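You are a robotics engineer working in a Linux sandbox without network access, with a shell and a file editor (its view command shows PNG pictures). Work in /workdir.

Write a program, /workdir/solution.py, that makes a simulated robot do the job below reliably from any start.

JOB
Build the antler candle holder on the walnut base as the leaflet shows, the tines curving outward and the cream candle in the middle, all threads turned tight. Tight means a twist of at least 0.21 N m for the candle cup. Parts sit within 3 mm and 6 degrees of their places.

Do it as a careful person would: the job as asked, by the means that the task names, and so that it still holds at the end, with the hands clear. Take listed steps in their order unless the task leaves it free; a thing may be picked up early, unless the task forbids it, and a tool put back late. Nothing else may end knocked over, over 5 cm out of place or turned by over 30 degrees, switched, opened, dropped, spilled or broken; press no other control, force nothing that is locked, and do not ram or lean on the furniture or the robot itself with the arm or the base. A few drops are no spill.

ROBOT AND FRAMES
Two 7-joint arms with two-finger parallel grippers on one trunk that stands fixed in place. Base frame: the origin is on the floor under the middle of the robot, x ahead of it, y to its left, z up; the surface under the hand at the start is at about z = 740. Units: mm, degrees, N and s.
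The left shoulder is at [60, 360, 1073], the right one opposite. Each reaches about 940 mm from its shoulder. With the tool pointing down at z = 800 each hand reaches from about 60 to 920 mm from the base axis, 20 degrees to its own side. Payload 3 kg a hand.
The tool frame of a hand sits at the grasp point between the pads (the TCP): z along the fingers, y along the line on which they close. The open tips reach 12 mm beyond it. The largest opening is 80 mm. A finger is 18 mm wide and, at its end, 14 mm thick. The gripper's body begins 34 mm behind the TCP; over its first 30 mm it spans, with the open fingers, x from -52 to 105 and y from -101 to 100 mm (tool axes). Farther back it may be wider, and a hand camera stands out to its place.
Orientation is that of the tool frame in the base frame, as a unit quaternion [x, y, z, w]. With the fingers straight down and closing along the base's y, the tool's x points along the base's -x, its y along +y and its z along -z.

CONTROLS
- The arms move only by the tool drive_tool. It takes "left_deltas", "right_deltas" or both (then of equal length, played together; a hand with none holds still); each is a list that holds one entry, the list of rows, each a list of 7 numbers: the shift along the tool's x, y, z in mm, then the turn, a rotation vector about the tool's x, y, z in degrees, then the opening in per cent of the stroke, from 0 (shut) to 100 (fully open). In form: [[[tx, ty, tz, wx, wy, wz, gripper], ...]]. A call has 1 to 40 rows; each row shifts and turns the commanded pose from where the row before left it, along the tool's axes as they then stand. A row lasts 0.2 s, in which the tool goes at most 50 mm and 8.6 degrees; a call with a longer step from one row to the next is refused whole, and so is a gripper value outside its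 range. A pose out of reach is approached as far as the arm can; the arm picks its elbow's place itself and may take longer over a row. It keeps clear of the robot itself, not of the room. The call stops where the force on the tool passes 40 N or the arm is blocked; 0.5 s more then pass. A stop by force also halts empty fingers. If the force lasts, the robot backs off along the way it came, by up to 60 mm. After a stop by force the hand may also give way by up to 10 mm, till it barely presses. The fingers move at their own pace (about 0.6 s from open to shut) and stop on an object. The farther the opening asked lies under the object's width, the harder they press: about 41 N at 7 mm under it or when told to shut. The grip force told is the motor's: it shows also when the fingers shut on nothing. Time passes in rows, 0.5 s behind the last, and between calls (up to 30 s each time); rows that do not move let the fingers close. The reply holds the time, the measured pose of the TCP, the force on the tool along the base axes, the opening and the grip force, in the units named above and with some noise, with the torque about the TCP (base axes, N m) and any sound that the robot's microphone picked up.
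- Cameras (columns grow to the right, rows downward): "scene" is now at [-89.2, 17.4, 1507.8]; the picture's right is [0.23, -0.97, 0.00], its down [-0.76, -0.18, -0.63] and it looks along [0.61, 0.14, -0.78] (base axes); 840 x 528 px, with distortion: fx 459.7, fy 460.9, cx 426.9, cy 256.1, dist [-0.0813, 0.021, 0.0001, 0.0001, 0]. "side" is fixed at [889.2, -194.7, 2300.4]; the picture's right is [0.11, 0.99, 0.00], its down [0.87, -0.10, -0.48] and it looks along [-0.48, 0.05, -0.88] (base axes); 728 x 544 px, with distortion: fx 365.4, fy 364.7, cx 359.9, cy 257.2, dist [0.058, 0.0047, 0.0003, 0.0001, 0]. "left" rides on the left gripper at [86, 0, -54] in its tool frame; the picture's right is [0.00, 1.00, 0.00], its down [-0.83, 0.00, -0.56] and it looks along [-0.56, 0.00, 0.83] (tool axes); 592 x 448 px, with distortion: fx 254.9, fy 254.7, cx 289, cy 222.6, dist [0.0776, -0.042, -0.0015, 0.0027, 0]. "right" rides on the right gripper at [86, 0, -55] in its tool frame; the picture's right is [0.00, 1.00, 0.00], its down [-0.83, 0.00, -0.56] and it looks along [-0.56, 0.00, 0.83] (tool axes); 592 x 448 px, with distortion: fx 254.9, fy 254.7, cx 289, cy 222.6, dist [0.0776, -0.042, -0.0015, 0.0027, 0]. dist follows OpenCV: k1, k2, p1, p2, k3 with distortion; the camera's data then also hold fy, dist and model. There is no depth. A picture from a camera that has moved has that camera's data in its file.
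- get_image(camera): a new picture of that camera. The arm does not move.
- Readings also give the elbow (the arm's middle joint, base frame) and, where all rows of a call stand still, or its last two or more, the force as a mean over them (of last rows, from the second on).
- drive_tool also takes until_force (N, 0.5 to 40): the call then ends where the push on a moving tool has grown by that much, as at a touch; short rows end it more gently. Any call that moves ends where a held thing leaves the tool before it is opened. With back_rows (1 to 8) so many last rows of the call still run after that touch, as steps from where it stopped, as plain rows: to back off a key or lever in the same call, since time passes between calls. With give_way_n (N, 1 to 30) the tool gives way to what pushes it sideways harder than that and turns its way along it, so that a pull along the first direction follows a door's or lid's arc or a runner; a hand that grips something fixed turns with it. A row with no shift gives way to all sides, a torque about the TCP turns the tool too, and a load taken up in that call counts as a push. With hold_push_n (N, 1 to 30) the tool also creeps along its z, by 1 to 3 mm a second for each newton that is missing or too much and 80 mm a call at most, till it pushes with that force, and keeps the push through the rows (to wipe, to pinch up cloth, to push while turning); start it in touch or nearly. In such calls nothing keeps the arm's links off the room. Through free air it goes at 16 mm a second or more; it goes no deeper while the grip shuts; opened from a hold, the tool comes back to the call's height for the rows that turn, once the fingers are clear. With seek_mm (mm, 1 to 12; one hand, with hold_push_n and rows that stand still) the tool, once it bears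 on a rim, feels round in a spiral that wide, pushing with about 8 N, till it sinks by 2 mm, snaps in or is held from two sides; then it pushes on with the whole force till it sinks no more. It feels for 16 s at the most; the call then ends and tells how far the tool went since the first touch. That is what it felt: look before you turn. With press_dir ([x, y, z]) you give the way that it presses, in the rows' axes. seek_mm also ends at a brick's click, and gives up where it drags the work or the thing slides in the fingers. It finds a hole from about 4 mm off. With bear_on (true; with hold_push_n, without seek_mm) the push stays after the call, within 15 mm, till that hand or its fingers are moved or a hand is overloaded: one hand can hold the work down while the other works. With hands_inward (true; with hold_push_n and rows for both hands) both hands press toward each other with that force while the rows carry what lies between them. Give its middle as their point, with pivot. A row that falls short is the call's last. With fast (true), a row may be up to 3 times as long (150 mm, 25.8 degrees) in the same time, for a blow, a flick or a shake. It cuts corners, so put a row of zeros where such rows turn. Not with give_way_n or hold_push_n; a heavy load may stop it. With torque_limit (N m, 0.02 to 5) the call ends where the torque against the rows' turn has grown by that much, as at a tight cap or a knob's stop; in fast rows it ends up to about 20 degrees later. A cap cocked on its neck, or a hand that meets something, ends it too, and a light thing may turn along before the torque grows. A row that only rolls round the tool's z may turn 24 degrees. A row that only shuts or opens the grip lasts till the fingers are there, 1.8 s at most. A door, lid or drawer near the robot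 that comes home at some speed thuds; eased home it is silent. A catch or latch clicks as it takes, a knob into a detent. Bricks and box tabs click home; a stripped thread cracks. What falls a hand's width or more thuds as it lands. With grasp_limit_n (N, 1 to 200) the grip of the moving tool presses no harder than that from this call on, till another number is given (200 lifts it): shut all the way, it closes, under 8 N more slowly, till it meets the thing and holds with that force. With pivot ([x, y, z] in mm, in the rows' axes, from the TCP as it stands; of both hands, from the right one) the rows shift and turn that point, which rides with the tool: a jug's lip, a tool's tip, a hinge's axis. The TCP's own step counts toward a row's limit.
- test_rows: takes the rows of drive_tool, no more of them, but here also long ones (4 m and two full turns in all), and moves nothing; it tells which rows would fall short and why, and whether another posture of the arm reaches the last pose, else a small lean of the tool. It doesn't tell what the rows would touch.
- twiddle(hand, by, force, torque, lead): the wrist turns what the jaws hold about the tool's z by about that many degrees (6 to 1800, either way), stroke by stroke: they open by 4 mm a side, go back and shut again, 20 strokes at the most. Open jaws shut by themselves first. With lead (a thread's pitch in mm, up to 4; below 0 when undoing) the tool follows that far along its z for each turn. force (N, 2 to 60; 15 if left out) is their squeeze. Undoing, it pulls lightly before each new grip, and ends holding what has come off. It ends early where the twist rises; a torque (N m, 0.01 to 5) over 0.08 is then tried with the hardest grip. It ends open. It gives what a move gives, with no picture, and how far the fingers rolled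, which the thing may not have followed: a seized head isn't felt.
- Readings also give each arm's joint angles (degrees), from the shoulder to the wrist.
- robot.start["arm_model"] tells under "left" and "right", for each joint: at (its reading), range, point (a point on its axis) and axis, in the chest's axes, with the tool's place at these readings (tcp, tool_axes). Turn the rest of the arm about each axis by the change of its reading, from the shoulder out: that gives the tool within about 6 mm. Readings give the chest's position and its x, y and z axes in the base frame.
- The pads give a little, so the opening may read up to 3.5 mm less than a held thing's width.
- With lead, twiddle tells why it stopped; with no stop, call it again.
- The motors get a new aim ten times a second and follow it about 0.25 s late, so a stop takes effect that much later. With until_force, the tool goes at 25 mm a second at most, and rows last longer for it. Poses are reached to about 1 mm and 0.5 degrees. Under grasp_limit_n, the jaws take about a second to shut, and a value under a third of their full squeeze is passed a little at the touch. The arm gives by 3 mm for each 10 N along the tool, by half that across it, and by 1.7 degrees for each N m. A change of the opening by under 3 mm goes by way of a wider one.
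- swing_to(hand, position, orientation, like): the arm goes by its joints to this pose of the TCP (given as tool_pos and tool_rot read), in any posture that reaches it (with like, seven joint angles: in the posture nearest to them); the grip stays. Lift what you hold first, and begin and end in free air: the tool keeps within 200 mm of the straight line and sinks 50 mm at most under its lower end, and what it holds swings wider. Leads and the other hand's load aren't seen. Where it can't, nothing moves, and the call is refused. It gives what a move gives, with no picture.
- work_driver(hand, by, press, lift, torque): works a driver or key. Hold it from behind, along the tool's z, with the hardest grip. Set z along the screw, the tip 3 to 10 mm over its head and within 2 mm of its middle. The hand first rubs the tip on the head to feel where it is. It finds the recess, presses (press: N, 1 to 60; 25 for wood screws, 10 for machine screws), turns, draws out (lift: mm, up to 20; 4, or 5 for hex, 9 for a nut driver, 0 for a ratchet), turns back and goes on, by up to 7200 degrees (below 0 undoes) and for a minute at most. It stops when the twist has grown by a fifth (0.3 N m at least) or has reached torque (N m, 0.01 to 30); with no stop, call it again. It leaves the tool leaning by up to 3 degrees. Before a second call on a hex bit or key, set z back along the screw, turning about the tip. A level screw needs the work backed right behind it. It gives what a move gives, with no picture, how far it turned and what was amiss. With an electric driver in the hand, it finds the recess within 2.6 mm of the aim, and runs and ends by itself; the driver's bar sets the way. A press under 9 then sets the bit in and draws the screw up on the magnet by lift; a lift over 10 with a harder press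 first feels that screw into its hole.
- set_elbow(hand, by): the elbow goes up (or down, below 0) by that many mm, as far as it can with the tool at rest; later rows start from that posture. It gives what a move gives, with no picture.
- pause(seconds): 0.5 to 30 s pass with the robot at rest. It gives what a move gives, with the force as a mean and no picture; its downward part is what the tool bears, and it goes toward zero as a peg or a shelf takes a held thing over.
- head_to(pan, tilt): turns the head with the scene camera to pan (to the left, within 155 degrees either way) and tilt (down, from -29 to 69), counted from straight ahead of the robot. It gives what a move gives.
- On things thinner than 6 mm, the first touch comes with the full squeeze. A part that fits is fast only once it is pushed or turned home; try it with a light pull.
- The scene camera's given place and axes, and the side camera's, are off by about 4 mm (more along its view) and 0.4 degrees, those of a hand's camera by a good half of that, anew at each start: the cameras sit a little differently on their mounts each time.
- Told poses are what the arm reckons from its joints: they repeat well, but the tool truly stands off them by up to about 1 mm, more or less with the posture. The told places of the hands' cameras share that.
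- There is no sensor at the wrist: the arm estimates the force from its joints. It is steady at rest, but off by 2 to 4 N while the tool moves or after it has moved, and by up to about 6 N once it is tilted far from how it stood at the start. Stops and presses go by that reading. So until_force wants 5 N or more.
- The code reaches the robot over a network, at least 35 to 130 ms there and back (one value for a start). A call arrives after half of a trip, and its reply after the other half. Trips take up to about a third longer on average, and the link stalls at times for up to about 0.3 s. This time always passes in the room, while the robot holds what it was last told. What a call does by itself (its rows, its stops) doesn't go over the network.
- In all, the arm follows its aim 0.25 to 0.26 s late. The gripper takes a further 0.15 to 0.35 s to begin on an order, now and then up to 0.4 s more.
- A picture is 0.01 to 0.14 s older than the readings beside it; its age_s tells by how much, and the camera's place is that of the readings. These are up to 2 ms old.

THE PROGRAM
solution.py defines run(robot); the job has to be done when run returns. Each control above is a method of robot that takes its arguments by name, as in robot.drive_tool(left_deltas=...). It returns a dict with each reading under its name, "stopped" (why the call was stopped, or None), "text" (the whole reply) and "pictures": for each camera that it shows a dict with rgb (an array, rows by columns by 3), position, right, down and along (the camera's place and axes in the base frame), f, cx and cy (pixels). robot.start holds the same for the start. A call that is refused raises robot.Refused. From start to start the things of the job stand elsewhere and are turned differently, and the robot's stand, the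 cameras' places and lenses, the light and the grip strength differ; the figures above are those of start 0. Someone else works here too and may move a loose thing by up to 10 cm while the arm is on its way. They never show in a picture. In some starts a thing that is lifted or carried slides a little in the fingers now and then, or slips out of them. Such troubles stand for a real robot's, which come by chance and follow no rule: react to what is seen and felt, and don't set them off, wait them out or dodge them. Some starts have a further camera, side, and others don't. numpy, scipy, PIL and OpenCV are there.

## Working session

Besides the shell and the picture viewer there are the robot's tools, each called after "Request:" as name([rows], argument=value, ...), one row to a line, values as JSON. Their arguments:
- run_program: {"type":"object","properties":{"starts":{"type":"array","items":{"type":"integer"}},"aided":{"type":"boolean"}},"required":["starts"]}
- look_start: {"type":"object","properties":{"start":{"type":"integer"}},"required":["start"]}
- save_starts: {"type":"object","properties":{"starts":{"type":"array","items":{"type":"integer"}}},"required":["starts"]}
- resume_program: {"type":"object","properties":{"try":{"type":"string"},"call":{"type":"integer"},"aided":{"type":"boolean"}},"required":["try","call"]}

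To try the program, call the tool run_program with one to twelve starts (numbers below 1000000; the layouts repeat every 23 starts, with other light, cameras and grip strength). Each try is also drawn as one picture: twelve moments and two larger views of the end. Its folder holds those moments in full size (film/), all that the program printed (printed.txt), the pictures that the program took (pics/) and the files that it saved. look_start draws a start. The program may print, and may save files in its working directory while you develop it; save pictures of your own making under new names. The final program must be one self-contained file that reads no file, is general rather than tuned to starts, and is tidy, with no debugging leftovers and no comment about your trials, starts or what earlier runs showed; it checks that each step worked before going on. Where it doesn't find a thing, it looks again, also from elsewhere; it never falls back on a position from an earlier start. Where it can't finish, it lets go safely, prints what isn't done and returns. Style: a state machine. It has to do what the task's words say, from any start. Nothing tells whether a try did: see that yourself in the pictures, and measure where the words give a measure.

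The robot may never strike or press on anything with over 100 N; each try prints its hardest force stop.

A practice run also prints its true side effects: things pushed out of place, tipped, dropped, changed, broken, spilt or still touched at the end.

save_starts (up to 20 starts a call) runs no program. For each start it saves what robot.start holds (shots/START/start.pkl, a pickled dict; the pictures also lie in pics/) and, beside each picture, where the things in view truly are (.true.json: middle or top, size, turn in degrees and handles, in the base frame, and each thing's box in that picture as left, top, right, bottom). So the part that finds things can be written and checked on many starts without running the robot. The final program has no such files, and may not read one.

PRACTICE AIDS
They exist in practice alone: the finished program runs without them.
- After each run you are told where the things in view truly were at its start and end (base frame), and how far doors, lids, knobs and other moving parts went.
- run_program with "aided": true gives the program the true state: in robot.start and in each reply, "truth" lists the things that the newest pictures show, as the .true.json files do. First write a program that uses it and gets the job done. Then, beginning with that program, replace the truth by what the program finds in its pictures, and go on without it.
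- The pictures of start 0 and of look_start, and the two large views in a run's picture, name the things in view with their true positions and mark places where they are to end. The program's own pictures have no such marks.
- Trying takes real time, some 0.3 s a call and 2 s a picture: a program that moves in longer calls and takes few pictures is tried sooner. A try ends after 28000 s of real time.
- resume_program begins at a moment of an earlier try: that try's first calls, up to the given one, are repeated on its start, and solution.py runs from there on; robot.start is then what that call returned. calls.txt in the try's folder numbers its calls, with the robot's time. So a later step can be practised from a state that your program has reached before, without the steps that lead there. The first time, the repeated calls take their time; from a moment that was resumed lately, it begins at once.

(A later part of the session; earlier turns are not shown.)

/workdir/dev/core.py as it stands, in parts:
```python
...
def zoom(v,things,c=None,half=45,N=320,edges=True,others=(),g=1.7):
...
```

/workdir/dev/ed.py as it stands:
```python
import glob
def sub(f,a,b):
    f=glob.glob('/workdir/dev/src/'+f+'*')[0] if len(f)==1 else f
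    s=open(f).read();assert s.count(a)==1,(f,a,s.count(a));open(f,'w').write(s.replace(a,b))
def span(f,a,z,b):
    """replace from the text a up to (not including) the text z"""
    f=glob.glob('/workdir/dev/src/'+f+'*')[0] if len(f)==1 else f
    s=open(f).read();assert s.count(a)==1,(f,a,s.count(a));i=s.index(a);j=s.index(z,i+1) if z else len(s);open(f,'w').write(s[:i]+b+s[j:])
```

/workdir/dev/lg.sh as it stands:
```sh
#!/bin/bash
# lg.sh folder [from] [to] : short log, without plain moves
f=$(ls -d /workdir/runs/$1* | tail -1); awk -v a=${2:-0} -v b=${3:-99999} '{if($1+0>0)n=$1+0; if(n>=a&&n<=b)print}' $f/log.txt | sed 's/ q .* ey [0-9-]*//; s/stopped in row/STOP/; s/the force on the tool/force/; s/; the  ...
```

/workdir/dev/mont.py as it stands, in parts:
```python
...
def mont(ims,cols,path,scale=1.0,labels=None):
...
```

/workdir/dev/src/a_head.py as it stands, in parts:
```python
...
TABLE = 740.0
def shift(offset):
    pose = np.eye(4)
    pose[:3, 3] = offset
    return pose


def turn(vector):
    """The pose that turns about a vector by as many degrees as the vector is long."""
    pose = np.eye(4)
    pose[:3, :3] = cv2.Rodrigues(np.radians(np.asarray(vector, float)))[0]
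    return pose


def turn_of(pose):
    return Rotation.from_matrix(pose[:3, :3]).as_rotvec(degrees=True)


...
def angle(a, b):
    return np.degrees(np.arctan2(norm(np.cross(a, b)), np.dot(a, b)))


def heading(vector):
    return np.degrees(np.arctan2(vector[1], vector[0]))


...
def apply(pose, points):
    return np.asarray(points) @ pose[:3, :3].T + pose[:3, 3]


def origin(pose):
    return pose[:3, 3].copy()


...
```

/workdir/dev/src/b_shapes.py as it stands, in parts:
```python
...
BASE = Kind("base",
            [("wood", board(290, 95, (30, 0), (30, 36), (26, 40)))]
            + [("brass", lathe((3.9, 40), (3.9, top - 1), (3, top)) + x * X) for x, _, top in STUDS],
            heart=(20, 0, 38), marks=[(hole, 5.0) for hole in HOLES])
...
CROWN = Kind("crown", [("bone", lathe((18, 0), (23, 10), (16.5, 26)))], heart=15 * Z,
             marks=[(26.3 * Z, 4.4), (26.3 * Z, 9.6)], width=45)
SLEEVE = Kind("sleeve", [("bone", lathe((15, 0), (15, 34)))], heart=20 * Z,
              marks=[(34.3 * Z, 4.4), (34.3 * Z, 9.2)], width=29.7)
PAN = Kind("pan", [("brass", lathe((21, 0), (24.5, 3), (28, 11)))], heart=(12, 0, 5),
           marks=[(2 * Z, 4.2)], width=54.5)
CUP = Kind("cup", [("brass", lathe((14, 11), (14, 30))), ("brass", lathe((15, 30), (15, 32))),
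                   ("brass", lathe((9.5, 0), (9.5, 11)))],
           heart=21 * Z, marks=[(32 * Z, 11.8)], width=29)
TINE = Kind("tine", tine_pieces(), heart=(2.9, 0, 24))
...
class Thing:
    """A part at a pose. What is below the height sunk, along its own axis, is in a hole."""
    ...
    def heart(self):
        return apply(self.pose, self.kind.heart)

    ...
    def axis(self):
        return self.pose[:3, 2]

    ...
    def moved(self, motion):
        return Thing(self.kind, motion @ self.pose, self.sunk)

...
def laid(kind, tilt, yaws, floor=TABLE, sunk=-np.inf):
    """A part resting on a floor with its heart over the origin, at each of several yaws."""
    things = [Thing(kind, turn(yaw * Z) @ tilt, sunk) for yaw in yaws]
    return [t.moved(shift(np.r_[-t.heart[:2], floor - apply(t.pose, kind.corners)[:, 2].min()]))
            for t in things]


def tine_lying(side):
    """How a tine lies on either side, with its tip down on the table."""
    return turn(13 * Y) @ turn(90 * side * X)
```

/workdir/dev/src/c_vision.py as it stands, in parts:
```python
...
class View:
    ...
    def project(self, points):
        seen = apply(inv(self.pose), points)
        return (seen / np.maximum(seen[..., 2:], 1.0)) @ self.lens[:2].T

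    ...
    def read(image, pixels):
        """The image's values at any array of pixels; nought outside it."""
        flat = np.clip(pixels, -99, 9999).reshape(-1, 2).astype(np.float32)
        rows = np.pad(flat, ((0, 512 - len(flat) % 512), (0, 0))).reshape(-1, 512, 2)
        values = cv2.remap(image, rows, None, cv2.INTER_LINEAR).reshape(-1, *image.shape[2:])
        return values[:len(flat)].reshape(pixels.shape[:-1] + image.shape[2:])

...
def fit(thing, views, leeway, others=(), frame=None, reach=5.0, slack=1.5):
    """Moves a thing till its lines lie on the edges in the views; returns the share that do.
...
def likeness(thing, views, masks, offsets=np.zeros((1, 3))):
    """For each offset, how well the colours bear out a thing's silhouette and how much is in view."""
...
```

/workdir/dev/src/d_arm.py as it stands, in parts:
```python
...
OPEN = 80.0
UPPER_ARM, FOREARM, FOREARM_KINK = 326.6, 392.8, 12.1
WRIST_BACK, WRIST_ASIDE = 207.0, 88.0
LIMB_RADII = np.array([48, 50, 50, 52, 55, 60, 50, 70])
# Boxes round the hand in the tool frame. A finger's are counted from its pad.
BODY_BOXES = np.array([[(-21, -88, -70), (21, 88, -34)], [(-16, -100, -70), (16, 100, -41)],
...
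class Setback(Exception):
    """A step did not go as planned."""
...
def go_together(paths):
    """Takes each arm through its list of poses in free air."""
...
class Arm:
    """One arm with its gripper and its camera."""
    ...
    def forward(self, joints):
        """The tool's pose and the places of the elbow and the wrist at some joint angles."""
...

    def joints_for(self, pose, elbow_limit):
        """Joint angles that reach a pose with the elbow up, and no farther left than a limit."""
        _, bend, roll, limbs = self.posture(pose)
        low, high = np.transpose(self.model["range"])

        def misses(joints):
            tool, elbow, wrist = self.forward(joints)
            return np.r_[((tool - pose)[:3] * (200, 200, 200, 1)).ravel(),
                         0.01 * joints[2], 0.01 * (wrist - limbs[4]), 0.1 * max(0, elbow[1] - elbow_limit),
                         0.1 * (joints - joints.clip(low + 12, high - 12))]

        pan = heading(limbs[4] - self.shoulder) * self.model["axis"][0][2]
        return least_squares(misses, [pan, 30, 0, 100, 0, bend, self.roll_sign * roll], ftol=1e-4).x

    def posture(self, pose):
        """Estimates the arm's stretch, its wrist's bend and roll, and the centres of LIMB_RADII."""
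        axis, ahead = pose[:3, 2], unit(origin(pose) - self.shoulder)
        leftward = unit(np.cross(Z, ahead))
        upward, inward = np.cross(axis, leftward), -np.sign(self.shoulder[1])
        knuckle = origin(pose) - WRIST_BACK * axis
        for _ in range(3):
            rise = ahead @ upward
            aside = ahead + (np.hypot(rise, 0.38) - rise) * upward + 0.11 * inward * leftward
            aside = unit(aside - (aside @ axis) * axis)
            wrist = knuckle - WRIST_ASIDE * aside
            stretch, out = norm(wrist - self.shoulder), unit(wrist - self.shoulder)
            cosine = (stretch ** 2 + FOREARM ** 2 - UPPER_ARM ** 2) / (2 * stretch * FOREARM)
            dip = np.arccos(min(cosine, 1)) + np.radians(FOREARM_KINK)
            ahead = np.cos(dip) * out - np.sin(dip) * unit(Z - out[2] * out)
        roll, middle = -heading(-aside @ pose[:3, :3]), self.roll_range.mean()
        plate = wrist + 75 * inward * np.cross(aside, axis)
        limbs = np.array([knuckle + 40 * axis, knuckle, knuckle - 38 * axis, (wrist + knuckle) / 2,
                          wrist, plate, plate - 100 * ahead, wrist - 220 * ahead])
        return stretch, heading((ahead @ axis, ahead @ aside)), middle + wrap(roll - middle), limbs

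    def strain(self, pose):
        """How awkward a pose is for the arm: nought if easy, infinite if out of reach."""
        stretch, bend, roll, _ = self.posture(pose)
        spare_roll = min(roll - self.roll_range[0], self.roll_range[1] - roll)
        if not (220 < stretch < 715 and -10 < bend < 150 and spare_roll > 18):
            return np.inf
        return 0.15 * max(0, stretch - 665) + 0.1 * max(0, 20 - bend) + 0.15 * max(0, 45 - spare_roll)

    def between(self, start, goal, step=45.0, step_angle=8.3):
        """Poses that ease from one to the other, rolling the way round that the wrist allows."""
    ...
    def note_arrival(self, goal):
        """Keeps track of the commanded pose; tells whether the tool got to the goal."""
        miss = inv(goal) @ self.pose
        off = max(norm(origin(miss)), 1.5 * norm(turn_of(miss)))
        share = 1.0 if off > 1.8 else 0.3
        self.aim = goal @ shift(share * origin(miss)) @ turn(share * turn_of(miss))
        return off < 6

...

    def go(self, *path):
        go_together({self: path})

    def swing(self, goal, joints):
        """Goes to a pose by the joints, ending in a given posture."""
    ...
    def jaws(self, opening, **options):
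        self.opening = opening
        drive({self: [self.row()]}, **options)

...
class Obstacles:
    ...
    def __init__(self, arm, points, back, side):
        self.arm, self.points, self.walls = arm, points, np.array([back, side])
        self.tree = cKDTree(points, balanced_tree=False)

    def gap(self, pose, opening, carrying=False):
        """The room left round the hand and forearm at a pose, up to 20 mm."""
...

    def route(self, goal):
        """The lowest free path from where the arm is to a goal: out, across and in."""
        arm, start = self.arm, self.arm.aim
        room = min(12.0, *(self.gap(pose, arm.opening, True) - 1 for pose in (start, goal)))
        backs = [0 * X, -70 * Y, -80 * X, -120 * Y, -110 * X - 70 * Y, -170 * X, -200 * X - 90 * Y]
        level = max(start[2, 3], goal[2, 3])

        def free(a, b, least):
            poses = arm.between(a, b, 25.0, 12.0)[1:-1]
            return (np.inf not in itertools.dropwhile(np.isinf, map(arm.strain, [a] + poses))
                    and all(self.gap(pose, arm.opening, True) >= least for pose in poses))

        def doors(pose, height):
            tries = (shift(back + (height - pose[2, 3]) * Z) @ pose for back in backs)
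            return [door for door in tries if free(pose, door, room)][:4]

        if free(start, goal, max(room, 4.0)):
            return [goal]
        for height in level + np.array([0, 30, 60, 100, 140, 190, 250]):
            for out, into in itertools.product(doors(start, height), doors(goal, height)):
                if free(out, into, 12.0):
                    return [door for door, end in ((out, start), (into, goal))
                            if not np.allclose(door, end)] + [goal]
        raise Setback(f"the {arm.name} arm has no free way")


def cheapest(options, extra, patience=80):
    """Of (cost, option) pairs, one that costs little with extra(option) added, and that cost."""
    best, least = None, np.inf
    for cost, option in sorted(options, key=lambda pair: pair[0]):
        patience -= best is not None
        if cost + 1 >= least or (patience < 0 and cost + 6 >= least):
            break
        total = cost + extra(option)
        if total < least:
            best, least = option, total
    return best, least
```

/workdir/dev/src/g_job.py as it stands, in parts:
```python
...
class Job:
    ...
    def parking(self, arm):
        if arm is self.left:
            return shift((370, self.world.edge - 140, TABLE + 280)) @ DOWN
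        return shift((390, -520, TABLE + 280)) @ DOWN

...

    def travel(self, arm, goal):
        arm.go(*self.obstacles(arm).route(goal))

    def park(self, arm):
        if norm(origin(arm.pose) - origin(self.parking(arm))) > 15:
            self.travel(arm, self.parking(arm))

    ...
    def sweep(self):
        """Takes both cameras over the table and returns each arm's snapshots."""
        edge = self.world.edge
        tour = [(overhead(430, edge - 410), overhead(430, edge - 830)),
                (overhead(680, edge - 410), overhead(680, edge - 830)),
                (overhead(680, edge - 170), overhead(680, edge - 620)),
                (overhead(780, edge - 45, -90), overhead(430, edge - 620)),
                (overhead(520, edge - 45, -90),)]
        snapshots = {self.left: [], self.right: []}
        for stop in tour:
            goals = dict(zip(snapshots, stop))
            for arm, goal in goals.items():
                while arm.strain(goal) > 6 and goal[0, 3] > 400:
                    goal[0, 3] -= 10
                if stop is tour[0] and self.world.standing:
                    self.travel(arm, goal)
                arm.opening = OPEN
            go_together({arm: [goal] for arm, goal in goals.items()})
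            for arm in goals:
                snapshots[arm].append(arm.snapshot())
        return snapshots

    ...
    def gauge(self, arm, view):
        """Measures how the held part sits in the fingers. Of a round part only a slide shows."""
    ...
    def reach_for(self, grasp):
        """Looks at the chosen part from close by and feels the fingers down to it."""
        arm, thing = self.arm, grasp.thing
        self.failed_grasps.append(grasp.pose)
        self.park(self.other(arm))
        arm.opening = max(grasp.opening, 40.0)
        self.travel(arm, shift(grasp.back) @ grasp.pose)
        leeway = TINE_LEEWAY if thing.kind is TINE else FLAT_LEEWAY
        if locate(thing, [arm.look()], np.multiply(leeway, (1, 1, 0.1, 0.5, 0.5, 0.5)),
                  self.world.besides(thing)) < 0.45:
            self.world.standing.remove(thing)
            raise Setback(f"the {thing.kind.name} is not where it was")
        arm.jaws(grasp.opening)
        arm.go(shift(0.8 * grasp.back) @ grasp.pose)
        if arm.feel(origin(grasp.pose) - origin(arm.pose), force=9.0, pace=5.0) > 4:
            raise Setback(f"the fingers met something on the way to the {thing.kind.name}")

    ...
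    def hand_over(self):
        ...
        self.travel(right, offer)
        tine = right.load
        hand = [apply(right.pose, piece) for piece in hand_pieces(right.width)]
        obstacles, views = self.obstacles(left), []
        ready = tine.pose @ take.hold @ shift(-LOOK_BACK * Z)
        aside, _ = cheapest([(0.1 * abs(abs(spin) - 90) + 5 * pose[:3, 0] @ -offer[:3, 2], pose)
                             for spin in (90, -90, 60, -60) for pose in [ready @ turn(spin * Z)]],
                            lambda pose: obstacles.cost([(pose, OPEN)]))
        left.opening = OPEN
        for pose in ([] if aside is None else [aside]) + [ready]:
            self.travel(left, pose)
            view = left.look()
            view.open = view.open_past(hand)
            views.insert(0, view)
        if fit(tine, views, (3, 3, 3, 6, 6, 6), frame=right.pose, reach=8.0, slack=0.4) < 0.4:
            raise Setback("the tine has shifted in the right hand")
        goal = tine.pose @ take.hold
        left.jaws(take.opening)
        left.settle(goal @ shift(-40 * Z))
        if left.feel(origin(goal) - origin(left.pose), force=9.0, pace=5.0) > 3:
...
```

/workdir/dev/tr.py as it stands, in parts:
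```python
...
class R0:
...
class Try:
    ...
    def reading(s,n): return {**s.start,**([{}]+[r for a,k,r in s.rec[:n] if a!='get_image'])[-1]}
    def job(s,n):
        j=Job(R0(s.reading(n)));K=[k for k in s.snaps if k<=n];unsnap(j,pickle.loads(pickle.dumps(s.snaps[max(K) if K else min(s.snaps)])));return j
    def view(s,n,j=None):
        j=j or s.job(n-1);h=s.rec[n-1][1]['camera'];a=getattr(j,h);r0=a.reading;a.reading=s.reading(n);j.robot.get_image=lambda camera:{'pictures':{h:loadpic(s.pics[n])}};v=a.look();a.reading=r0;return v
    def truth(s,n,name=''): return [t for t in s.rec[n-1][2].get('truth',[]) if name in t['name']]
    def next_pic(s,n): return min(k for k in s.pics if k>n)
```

View /workdir/v/a.png

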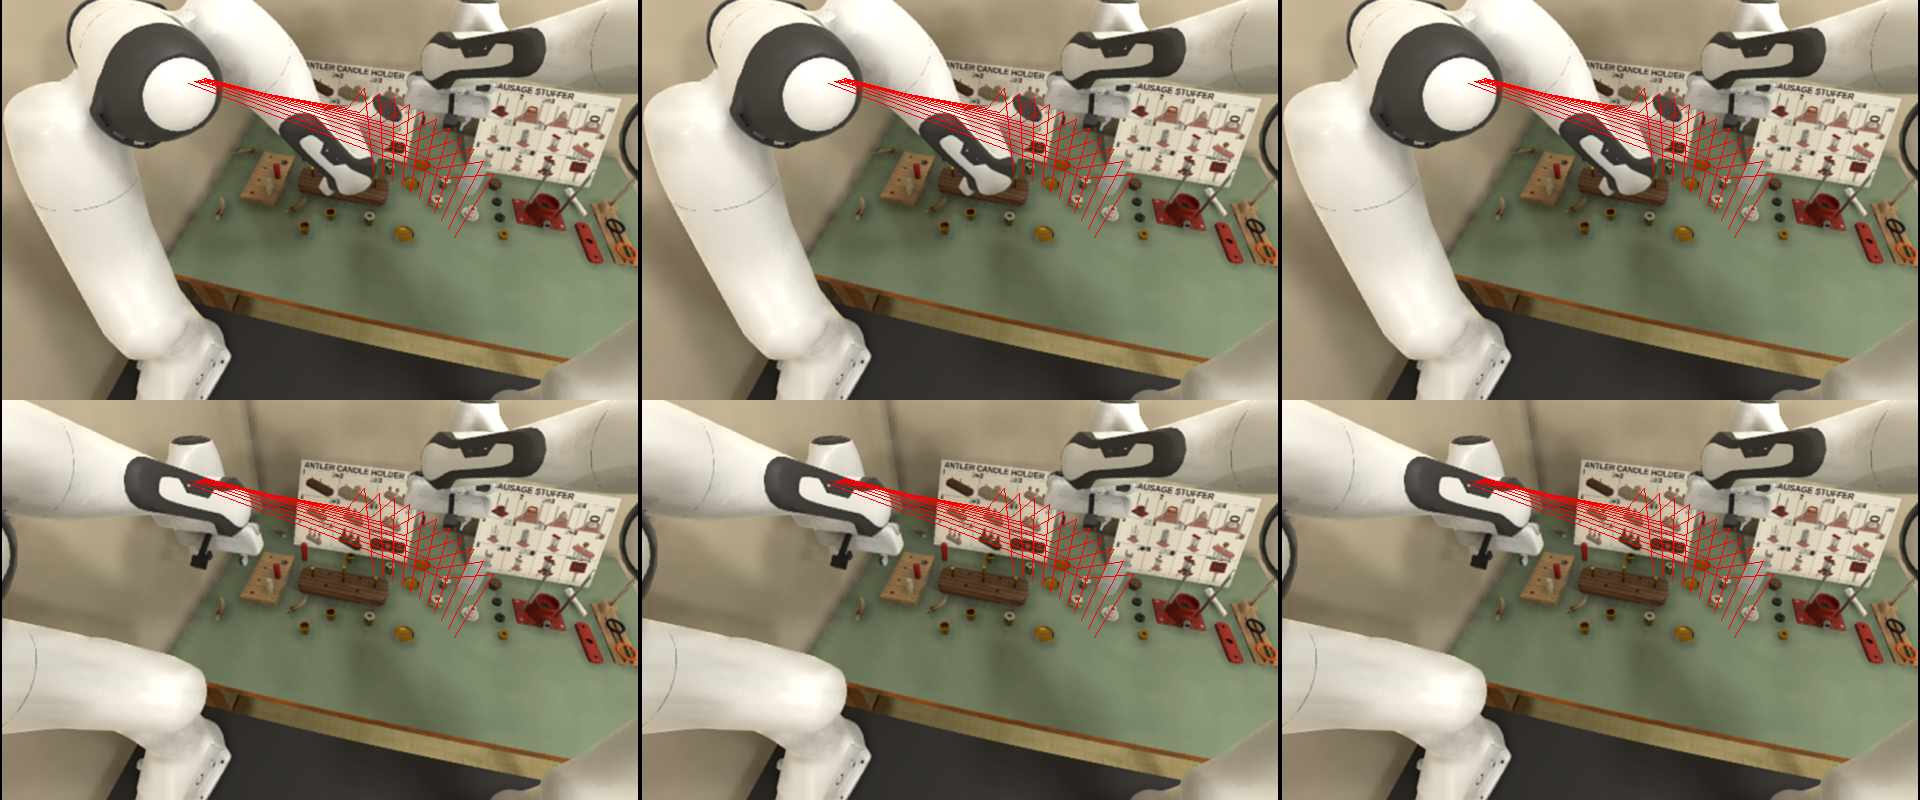

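```bash
cd /workdir/dev; python - <<'E'
from ed import *
span('d','    def route(self','def cheapest','''    def straight_is_free(self, start, goal, room):
        poses = self.arm.between(start, goal, 25.0, 12.0)[1:-1]
        return all(self.gap(pose, self.arm.opening, True) >= room for pose in poses)

    def swing_is_free(self, start, goal):
        """Whether the arm can go from some joint angles straight to others."""
        arm = self.arm
        way = [arm.forward(joints) for joints in np.linspace(start, goal, int(norm(goal - start) / 6) + 4)]
        widest = max(self.elbow_limit + 25, way[0][1][1] + 1)
        lowest = min(way[0][0][2, 3], way[-1][0][2, 3]) - 40
        return all(elbow[1] < widest and tool[2, 3] > lowest and self.gap(tool, arm.opening, True) >= 16
                   for tool, elbow, _ in way)

    def route(self, goal):
        """The lowest free way to a goal: straight out to one pose, by the joints to another, straight in.

        Returns the two poses and the joint angles at the second.
        """
        arm, start = self.arm, self.arm.aim
        backs = [0 * X, -70 * Y, -80 * X, -120 * Y, -110 * X - 70 * Y, -170 * X, -200 * X - 110 * Y]

        def doors(pose, height):
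            room = min(12.0, self.gap(pose, arm.opening, True) - 1)
            tries = (shift(back + max(0, height - pose[2, 3]) * Z) @ pose for back in backs)
            free = (door for door in tries if self.gap(door, arm.opening, True) >= 18
                    and arm.posture(door)[0] < LONGEST_STRETCH and self.straight_is_free(pose, door, room))
            return [(door, arm.joints_for(door, self.elbow_limit, pose is start)) for door in itertools.islice(free, 4)]

        level = max(start[2, 3], goal[2, 3])
        for height in (TABLE, *(level + np.array([-60, 0, 30, 60, 100, 140, 190, 250]))):
            for (out, first), (into, last) in itertools.product(doors(start, height), doors(goal, height)):
                if self.swing_is_free(first, last):
                    return out, into, last
        raise Setback(f"the {arm.name} arm has no free way")


''')
sub('d','''        self.tree = cKDTree(points, balanced_tree=False)
''','''        self.tree = cKDTree(points, balanced_tree=False)
        self.elbow_limit = side - ELBOW_ROOM
''')
sub('d','WRIST_BACK, WRIST_ASIDE = 207.0, 88.0\n','WRIST_BACK, WRIST_ASIDE = 207.0, 88.0\nLONGEST_STRETCH, ELBOW_ROOM = 715.0, 190.0\n')
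sub('d','220 < stretch < 715 and -10 < bend','220 < stretch < LONGEST_STRETCH and 0 < bend')
sub('d','0.1 * max(0, 20 - bend)','0.25 * max(0, 28 - bend)')
span('d','    def joints_for','    def posture','''    def joints_for(self, pose, elbow_limit, from_here=False):
        """Joint angles for a pose: near the present ones, or with the elbow up and right of a limit."""
        _, bend, roll, limbs = self.posture(pose)
        low, high = np.transpose(self.model["range"])
        pan = heading(limbs[4] - self.shoulder) * self.model["axis"][0][2]
        seed = self.joints if from_here else [pan, 30, 0, 100, 0, bend, self.roll_sign * roll]

        def misses(joints):
            tool, elbow, wrist = self.forward(joints)
            unwanted = joints - seed if from_here else np.r_[
                joints[2], wrist - limbs[4], 10 * max(0, elbow[1] - elbow_limit),
                10 * (joints - joints.clip(low + 12, high - 12))]
            return np.r_[((tool - pose)[:3] * (200, 200, 200, 1)).ravel(), 0.01 * unwanted]

        return least_squares(misses, seed, ftol=1e-4).x

''')
span('g','    def travel','    def park(','''    def travel(self, arm, goal, opening=None):
        """Takes an arm to a pose. Empty jaws are narrowed before the way, or widened after it."""
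        if opening is not None and opening < arm.opening:
            arm.jaws(opening)
        obstacles, way = self.obstacles(arm), inv(arm.aim) @ goal
        if not (norm(origin(way)) < 90 and norm(turn_of(way)) < 20 and obstacles.straight_is_free(arm.aim, goal, 5)):
            out, into, joints = obstacles.route(goal)
            arm.go(out)
            arm.swing(into, joints)
        arm.go(goal)
        if opening is not None and opening > arm.opening:
            arm.jaws(opening)

''')
sub('d','''    def go(self, *path):
        go_together({self: path})
''','''    def go(self, *path):
        if not np.allclose(self.goal, path):
            go_together({self: path})
''')
sub('d','''        share = 1.0 if off > 1.8 else 0.3
''','''        share = 1.0 if off > 1.8 else 0.3
''')
sub('d','if not np.allclose(self.goal, path):\n            go_together({self: path})','go_together({self: path})')
sub('g','''            arm.go(out)
            arm.swing(into, joints)
        arm.go(goal)
''','''            if not np.allclose(out, arm.aim):
                arm.go(out)
            arm.swing(into, joints)
        if norm(origin(arm.aim) - origin(goal)) + angle(arm.aim[:3, 0], goal[:3, 0]) > 3:
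            arm.go(goal)
''')
sub('g','''                if stop is tour[0] and self.world.standing:
                    self.travel(arm, goal)
                arm.opening = OPEN
            go_together({arm: [goal] for arm, goal in goals.items()})
''','''            if stop is tour[0] and self.world.standing:
                for arm in (self.right, self.left):
                    self.travel(arm, goals[arm], OPEN)
            else:
                go_together({arm: [goal] for arm, goal in goals.items()})
''')
sub('g','''            arm.opening = OPEN
            self.travel(arm, pose)
''','''            self.travel(arm, pose, OPEN)
''')
sub('g','''        arm.opening = max(grasp.opening, 40.0)
        self.travel(arm, shift(grasp.back) @ grasp.pose)
''','''        self.travel(arm, shift(grasp.back) @ grasp.pose, max(grasp.opening, 30.0))
''')
sub('g','''        arm.jaws(grasp.opening)
        arm.go(shift(0.8''','''        arm.opening = grasp.opening
        arm.go(shift(0.8''')
sub('g','''        left.opening = OPEN
        for pose in ([] if aside is None else [aside]) + [ready]:
            self.travel(left, pose)
''','''        for pose in ([] if aside is None else [aside]) + [ready]:
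            self.travel(left, pose, OPEN)
''')
sub('g','(370, self.world.edge - 140, TABLE + 280)','(440, self.world.edge - 170, TABLE + 260)')
E
cat > m7.py <<'E'
from tr import *
ims=[]
for nm in sys.argv[1:]:
    T=Try(nm)
    for n,S in T.snaps.items():
        if S['state']=='MOUNT':
            j=T.job(n);m=T.next_pic(n);v=T.view(m,j);t=min(T.truth(m,'tine'),key=lambda t:norm(t['centre']-origin(v.tool)))
            p0=j.left.held.moved(v.tool);j.gauge(j.left,v);p=j.left.held.moved(v.tool);C=np.array([12,0,29.])
            print(nm,m,'tilt',t['tilt'],'yaw',t['yaw'],'pre',heading(p0.pose[:3,0]).round(),(apply(p0.pose,C)-t['centre'])@v.tool[:3,:3],'post',heading(p.pose[:3,0]).round(),p.axis,(apply(p.pose,C)-t['centre'])@v.tool[:3,:3])
            ims.append(zoom(v,[p],c=apply(p.pose,(8,0,30)),half=55,N=380,g=1.5))
mont(ims,5,'../v/a.png')
E
python m7.py 014_start13 014_start18 014_start2
```

```text
014_start13 38 tilt 1 yaw -89.0 pre -0.0 [-1.26 -0.18 -1.08] post -1.0 [0.   0.02 1.  ] [-2.25 -0.43 -1.48]
014_start13 79 tilt 1 yaw 92.0 pre 180.0 [-1.01  0.32 -0.28] post 179.0 [ 0.   -0.02  1.  ] [-2.33  0.6  -0.05]
014_start13 138 tilt 1 yaw -90.0 pre 0.0 [-0.78 -1.26 -1.99] post 0.0 [-0.01  0.    1.  ] [-1.79  0.03 -1.38]
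014_start13 199 tilt 2 yaw 91.0 pre 180.0 [ 1.38 -2.86  4.36] post -173.0 [-0.02 -0.    1.  ] [-0.61 -0.66  2.81]
014_start18 37 tilt 3 yaw -176.0 pre -87.0 [ 0.33  0.48 -2.56] post -85.0 [-0.02  0.01  1.  ] [-1.56  0.53 -0.6 ]
014_start18 80 tilt 1 yaw 5.0 pre 93.0 [-0.07  0.84 -2.27] post 91.0 [-0.03 -0.01  1.  ] [-1.13  0.97 -1.56]
014_start18 122 tilt 2 yaw -179.0 pre -87.0 [-1.2   1.41 -1.03] post -88.0 [0.02 0.01 1.  ] [-2.95  0.95 -0.46]
014_start2 37 tilt 0 yaw -68.0 pre 15.0 [-0.12  0.63 -1.15] post 15.0 [0.   0.02 1.  ] [-0.54  0.12 -0.02]
014_start2 97 tilt 1 yaw 104.0 pre -166.0 [-1.13 -2.72  4.64] post -163.0 [-0.01 -0.02  1.  ] [-3.45 -1.02  3.06]
```

View /workdir/v/a.png

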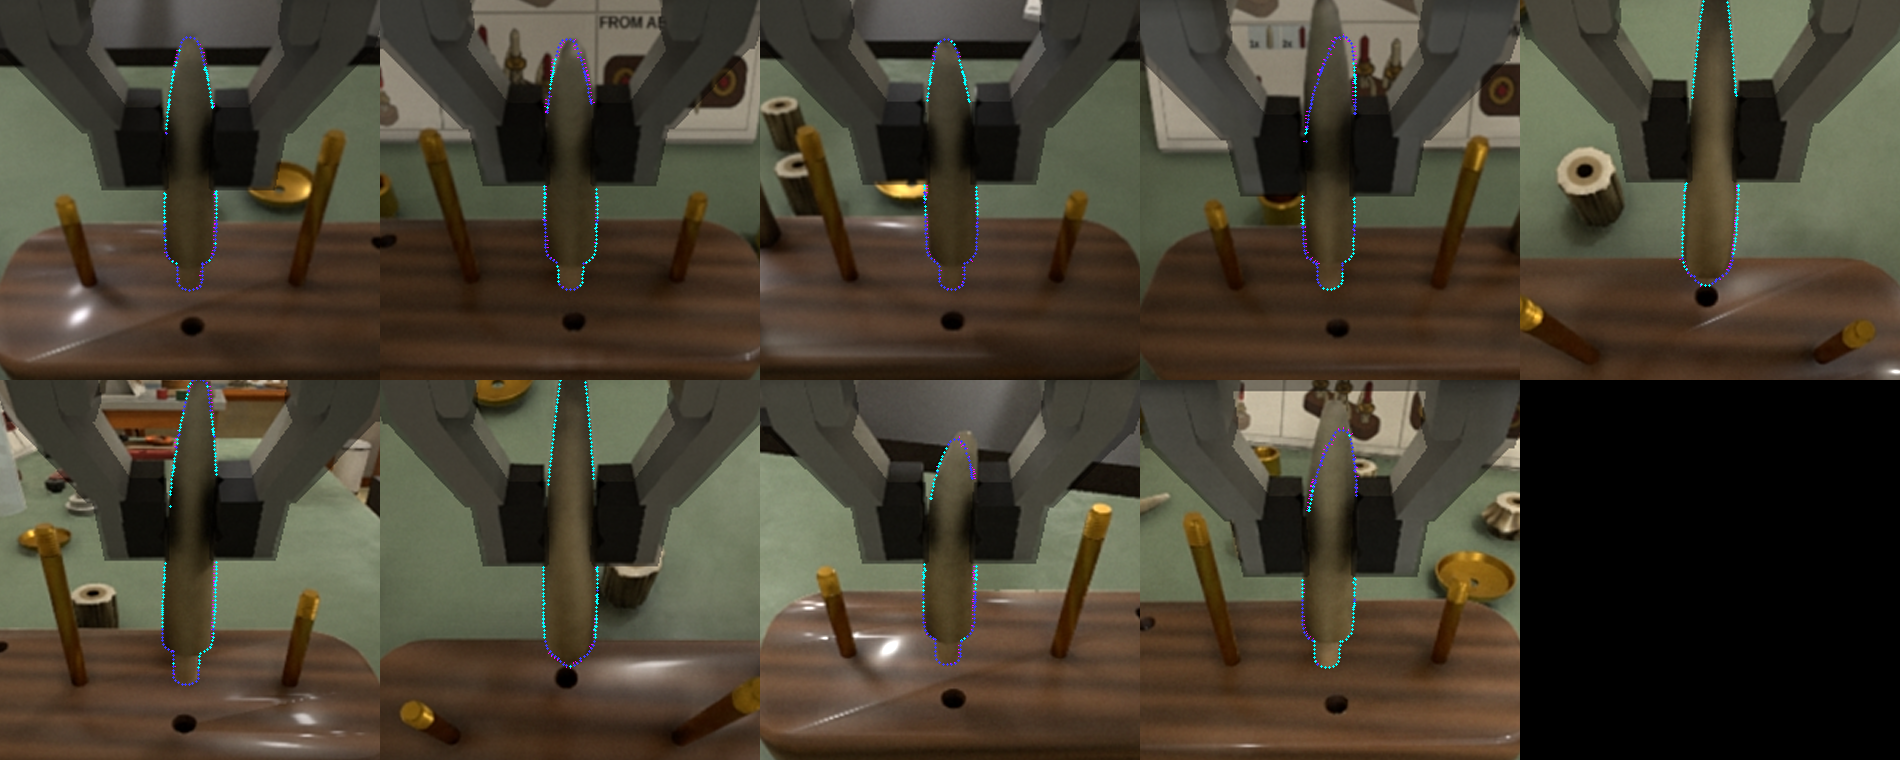

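```bash
cd /workdir/dev; python - <<'E'
from tr import *
for s in(2,13,18,5): print([(t['size'],t['tilt'],t['foot_top_z']) for t in truth(s) if 'tine' in t['name']])
for nm,ms in(('014_start13',(38,138,199)),('014_start2',(37,97)),('014_start18',(80,122))):
    T=Try(nm)
    for m in ms: print(nm,m,T.reading(m)['left_tool_pos'],[(t['centre'],t['size'],t['foot_top_z']) for t in T.truth(m,'tine') if t['centre'][2]>830])
E
./lg.sh 014_start18 88 127; ./lg.sh 014_start2 44 101 | grep -v '^ fit base 0.[0-4]'
```

```text
[([18.0, 41.0, 93.0], 92, [733.0, 759.0]), ([18.0, 41.0, 93.0], 92, [733.0, 759.0]), ([18.0, 41.0, 93.0], 92, [733.0, 759.0]), ([18.0, 41.0, 93.0], 92, [733.0, 759.0])]
[([18.0, 41.0, 93.0], 92, [733.0, 759.0]), ([18.0, 41.0, 93.0], 92, [733.0, 759.0]), ([18.0, 41.0, 93.0], 92, [733.0, 759.0]), ([18.0, 41.0, 93.0], 92, [733.0, 759.0])]
[([18.0, 41.0, 93.0], 92, [733.0, 759.0]), ([18.0, 41.0, 93.0], 92, [733.0, 759.0]), ([18.0, 41.0, 93.0], 92, [733.0, 759.0]), ([18.0, 41.0, 93.0], 92, [733.0, 759.0])]
[([18.0, 41.0, 93.0], 92, [733.0, 759.0]), ([18.0, 41.0, 93.0], 92, [733.0, 759.0]), ([18.0, 41.0, 93.0], 92, [733.0, 759.0]), ([18.0, 41.0, 93.0], 92, [733.0, 759.0])]
014_start13 38 [662.1, 67.0, 873.5] [([662.0, 67.0, 851.0], [18.0, 41.0, 93.0], [804.0, 899.0])]
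014_start13 138 [662.8, 167.0, 874.5] [([663.0, 167.0, 851.0], [18.0, 41.0, 93.0], [804.0, 898.0])]
014_start13 199 [583.7, 169.6, 874.1] [([585.0, 169.0, 858.0], [18.0, 41.0, 93.0], [811.0, 905.0])]
014_start2 37 [521.2, 44.6, 875.2] [([521.0, 45.0, 852.0], [18.0, 41.0, 93.0], [805.0, 899.0])]
014_start2 97 [444.3, 28.7, 874.3] [([443.0, 29.0, 857.0], [18.0, 41.0, 93.0], [810.0, 904.0])]
014_start18 80 [454.8, 138.4, 872.2] [([454.0, 137.0, 850.0], [18.0, 41.0, 93.0], [803.0, 897.0])]
014_start18 122 [559.6, 65.5, 874.0] [([558.0, 67.0, 852.0], [18.0, 41.0, 93.0], [805.0, 899.0])]
 locate tine 0.88 at [911. 449.3 750.6] moved [1.1 -0.6 0.1] turn [-0.5 -1.2 0.6]
92 l 9 until_for=9.0 t 211.6 p [922.4 438.8 755.3] F [-2 1 2] w 53.6 0
93 l 1 grasp_lim=200 t 212.9 p [922.4 439.7 755.4] F [-2 1 3] w 13.4 19
== set_down left 2 tine call 94 real 445
96 l 6 until_for=6.0 t 224.2 p [514.9 -74.1 757.6] F [-2 0 2] w 12.8 20 STOP 6 (left hand): force changed by as much as was asked
 chose tine [495.2 -78.4 752.1] right HAND_OVER lean 0 open 34
 locate tine 0.93 at [492.5 -78.4 752.2] moved [-2.7 0. 0.2] turn [-2.2 4.8 0.1]
106 r 9 until_for=9.0 t 242.9 p [479.4 -78.3 754.5] F [2 0 0] w 34.8 0
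107 r 1 grasp_lim=200 t 244.2 p [479.5 -78.3 754.6] F [1 1 0] w 16.8 20
== hand_over left 2 tine call 108 real 481
 fit tine 0.81 at [469.4 11.7 860.5] moved [0.5 4.2 -0.6] turn [-1.1 1.4 4.9]
116 l 9 until_for=9.0 t 264.3 p [462. 25. 883.8] F [0 1 1] w 27.0 0
117 l 1 grasp_lim=200 t 265.6 p [462.1 25.1 883.9] F [0 1 1] w 12.6 20
== mount left 2 tine call 119 real 526
 fit tine 0.85 at [558.8 73.1 846.5] moved [-0.2 -1.6 -1.1] turn [-0.6 1.1 -1.6]
 fit base 0.99 at [527.9 103. 779.7] moved [0.1 0.5 1.7] turn [0. -0. -0.1]
125 l 8 until_for=8.0 t 280.7 p [560.5 66.3 848.1] F [0 0 2] w 12.7 20 STOP 5 (left hand): force changed by as much as was asked
126 l 7 until_for=18.0 t 282.2 p [560.1 63.6 846. ] F [0 0 1] w 12.8 20 STOP 5 (left hand): force changed by as much as was asked
!! Setback('the tine does not go home')
== recover left 2 tine call 126 real 564
== set_down left 2 tine call 127 real 567
!! Setback('there is no free place for the tine')
== recover left 2 tine call 127 real 567
== set_down left 2 tine call 127 real 567
!! Setback('there is no free place for the tine')
== recover left 2 tine call 127 real 567
== set_down left 2 tine call 127 real 567
!! Setback('there is no free place for the tine')
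== recover left 2 tine call 127 real 567
 fit base 0.61 at [466.5 104.4 778.3] moved [-0.1 -0.4 0.3] turn [0. -0. -0.4]
 chose tine [784.1 250.4 750.9] left SET_DOWN lean 0 open 34
 locate tine 0.88 at [783.1 251.8 751. ] moved [-1. 1.4 0.2] turn [-4.2 2. 0. ]
49 l 9 until_for=9.0 t 105.3 p [783.4 252.8 756. ] F [-2 -1 0] w 33.5 0
50 l 1 grasp_lim=200 t 106.4 p [783.4 252.8 756. ] F [-1 -1 0] w 16.6 27
== set_down left 3 tine call 51 real 258
53 l 6 until_for=6.0 t 114.2 p [640.7 60.7 756.6] F [0 0 1] w 16.6 26 STOP 6 (left hand): force changed by as much as was asked
 chose tine [639.1 64.2 751.8] right HAND_OVER lean 0 open 35
58 l 13 t 122.1 p [413.4 343.9 987.4] F [0 1 0] w 79.8 0 the left forearm leant on something, up to 48 N STOP 11 (left hand): the arm was blocked
!! Setback('STOP 11 (left hand): the arm was blocked
== recover left 3 tine call 58 real 287
== survey left 3 tine call 58 real 287
 chose tine [639.1 64.2 751.8] right HAND_OVER lean 0 open 35
 locate tine 0.93 at [645.1 60.7 751.9] moved [6. -3.5 0.1] turn [1.8 -4.7 0.8]
80 r 9 until_for=9.0 t 154.2 p [657.3 56.7 755.1] F [-1 0 0] w 35.1 0
81 r 1 grasp_lim=200 t 155.3 p [657.3 56.8 755.3] F [-1 0 0] w 16.4 27
== hand_over left 3 tine call 82 real 347
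 fit tine 0.49 at [470.1 8.9 857.9] moved [2.1 -0.5 -1.6] turn [3.6 1.2 -0.4]
91 l 8 until_for=9.0 t 175.7 p [463.2 22.1 881.6] F [-1 1 0] w 27.6 0
92 l 1 grasp_lim=200 t 176.8 p [463.4 24. 881.3] F [1 3 0] w 13.0 27
== mount left 3 tine call 94 real 394
 fit tine 0.53 at [455.7 31.6 849.5] moved [1.6 2.7 2. ] turn [1.2 -0.7 2.6]
 fit base 0.67 at [467.2 103.7 778.6] moved [0.7 -0.7 0.6] turn [-0. -0. 0.5]
100 l 8 until_for=8.0 t 190.2 p [444.6 25.7 843.9] F [0 0 0] w 13.0 27 STOP 5 (left hand): force changed by as much as was asked
101 l 7 until_for=18.0 t 191.6 p [444.6 25.5 843.5] F [0 0 2] w 13.3 27 STOP 4 (left hand): force changed by as much as was asked
!! Setback('the tine does not go home')
== recover left 3 tine call 101 real 422
```

```bash
cd /workdir/dev; cat > m8.py <<'E'
from tr import *
KK={'crown':CROWN,'sleeve':SLEEVE,'pan':PAN,'cup':CUP,'base':BASE};TT=[]
for nm in sys.argv[1:]:
    T=Try(nm);R={}
    for m in T.pics:
        if m<16: continue
        j=T.job(m);h=T.rec[m-1][1]['camera'];v=T.view(m,j)
        if v.tool[2,3]>900: continue
        for t in T.truth(m):
            k=KK.get(t['name'].split()[-1])
            if t['name'].endswith('tine') and t['centre'][2]<750 and norm(t['centre']-origin(v.tool))<90:
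                best=[]
                for p in laid(TINE,tine_lying(1),range(0,360,15))+laid(TINE,tine_lying(-1),range(0,360,15)):
                    p=p.moved(shift((t['centre']-apply(p.pose,(12,0,29.)))*(1,1,0)));best.append((likeness(p,[v],[v.open])[0][0],p))
                p=max(best,key=lambda b:b[0])[1];z0=p.heart[2];fit(p,[v],(4,4,.01,6,6,10),reach=8.);r=fit(p,[v],(4,4,.01,6,6,10))
                if r>.6: TT.append([r,z0,np.degrees(p.axis[2]),np.degrees(np.arcsin(p.pose[2,0])),*((apply(p.pose,(12,0,29.))-t['centre'])@v.tool[:3,:3])])
            if not k or t['foot_top_z'][0]>741 or norm(t['centre']-origin(v.tool))>150: continue
            p=Thing(k,shift(np.r_[t['centre'][:2],740])@turn(t['yaw']*Z));o=origin(p.pose)
            if not v.read(v.open,v.project(p.heart)): continue
            r=fit(p,[v],(4,4,.01,0,0,3),[x for x in j.world.things if norm(origin(x.pose)-o)>15]+([j.left.held.moved(v.tool)] if j.left.held else []))
            if r>.55: R.setdefault((h,k.name),[]).append((origin(p.pose)-o)@v.tool[:3,:2])
    print(nm,*['%s %s n%d %s'%(k[0][0],k[1],len(x),np.median(x,0).round(1)) for k,x in sorted(R.items())],sep=' | ')
print(len(TT),np.mean(TT,0),np.std(TT,0))
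E
python m8.py 013_start3 013_start10 014_start13 014_start18 014_start2
```

```text
013_start3 | l base n7 [-0.6 -0.2] | l crown n1 [-0.9  0.4] | l cup n1 [0.2 0.3] | l pan n5 [-0.1 -0.1] | l sleeve n3 [-0.3 -0.4]
013_start10 | l base n7 [-0.3  0.2] | l crown n1 [-0.6  0.1] | l cup n2 [-0.4  0.4] | l pan n5 [-0.8  0.6] | l sleeve n5 [-0.4 -0. ]
014_start13 | l base n4 [-0.9 -0.1] | l sleeve n3 [-0.1 -0. ] | r pan n3 [ 0.7 -0.8] | r sleeve n2 [-1.  -1.1]
014_start18 | l base n5 [-0.3  1. ] | l crown n1 [ 0.3 -0.7] | l pan n1 [ 1.2 -1.7] | l sleeve n4 [-0.5  1.1] | r crown n1 [-0.1  1.1] | r pan n1 [-0.3  0.1] | r sleeve n2 [-1.8 -0.1]
014_start2 | l base n3 [-0.6 -0.5] | l cup n1 [-1.1  0.7] | l sleeve n1 [-0.2  0.1] | r sleeve n1 [0.5 1.4]
15 [  0.84 748.22   0.19 -10.38  -0.79  -0.02  -0.47] [0.09 0.   3.41 5.3  1.75 0.8  0.54]
```

```bash
cd /workdir/dev; cat > m9.py <<'E'
from tr import *
for nm in sys.argv[1:]:
    T=Try(nm);P=lambda h,n:Arm(R0(T.reading(n)),h).pose
    for n,S in T.snaps.items():
        if S['state']=='MOUNT' and S['arms'][0][3][0]=='tine':
            m=T.next_pic(n);t=min(T.truth(m,'tine'),key=lambda t:norm(t['centre']-origin(P('left',m))))
            G={h:max(i+1 for i,(a,k,r) in enumerate(T.rec[:n]) if k.get('grasp_limit_n') and h+'_deltas' in k) for h in('left','right')}
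            p=turn((t['yaw']+90)*Z);p=shift(t['centre']-apply(p,(11.5,0,28.5)))@p
            inl=inv(P('left',m))@p;inr=inv(P('right',G['left']))@P('left',G['left'])@inl;p0=P('right',G['right'])@inr
            t0=min(T.truth(max(k for k in T.pics if k<G['right']),'tine'),key=lambda t:norm(t['centre']-origin(p0)))
            print(nm,'side %+.0f roll %.1f pitch %.1f'%(p0[2,1],*np.degrees(np.arcsin(p0[2,[0,2]]))),'in right y %.1f'%np.degrees(inr[1,2]),'pos err in own axes',(apply(p0,(11.5,0,28.5))-t0['centre'])@p0[:3,:3],t0['yaw'],'%.0f'%heading(p0[:3,0]),t['tilt'])
E
python m9.py 014_start13 014_start18 014_start2
```

```text
014_start13 side +1 roll -10.9 pitch -1.5 in right y -6.3 pos err in own axes [-1.21  0.98 -0.19] 72.0 -99 1
014_start13 side +1 roll -9.9 pitch -1.5 in right y -6.8 pos err in own axes [-0.42  0.84  0.47] 108.0 -63 1
014_start13 side +1 roll -8.2 pitch -2.5 in right y -6.4 pos err in own axes [-1.97  0.07 -0.84] 47.0 -123 1
014_start13 side +1 roll -10.1 pitch 0.8 in right y -3.8 pos err in own axes [-1.91  2.03  0.93] 18.0 -151 2
014_start18 side +1 roll -6.4 pitch -2.7 in right y -4.4 pos err in own axes [-0.68  0.13 -1.44] -5.0 -173 3
014_start18 side +1 roll -9.0 pitch -1.8 in right y -5.4 pos err in own axes [-1.43  1.47 -0.53] 18.0 -151 1
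014_start18 side +1 roll -8.3 pitch -3.4 in right y -3.7 pos err in own axes [-0.77 -0.37 -0.17] -108.0 84 2
014_start2 side +1 roll -7.2 pitch -0.1 in right y -6.1 pos err in own axes [-1.48  1.04  1.03] 85.0 -86 0
014_start2 side +1 roll -6.7 pitch -0.6 in right y -6.4 pos err in own axes [-0.85  0.05  1.82] 50.0 -120 1
```

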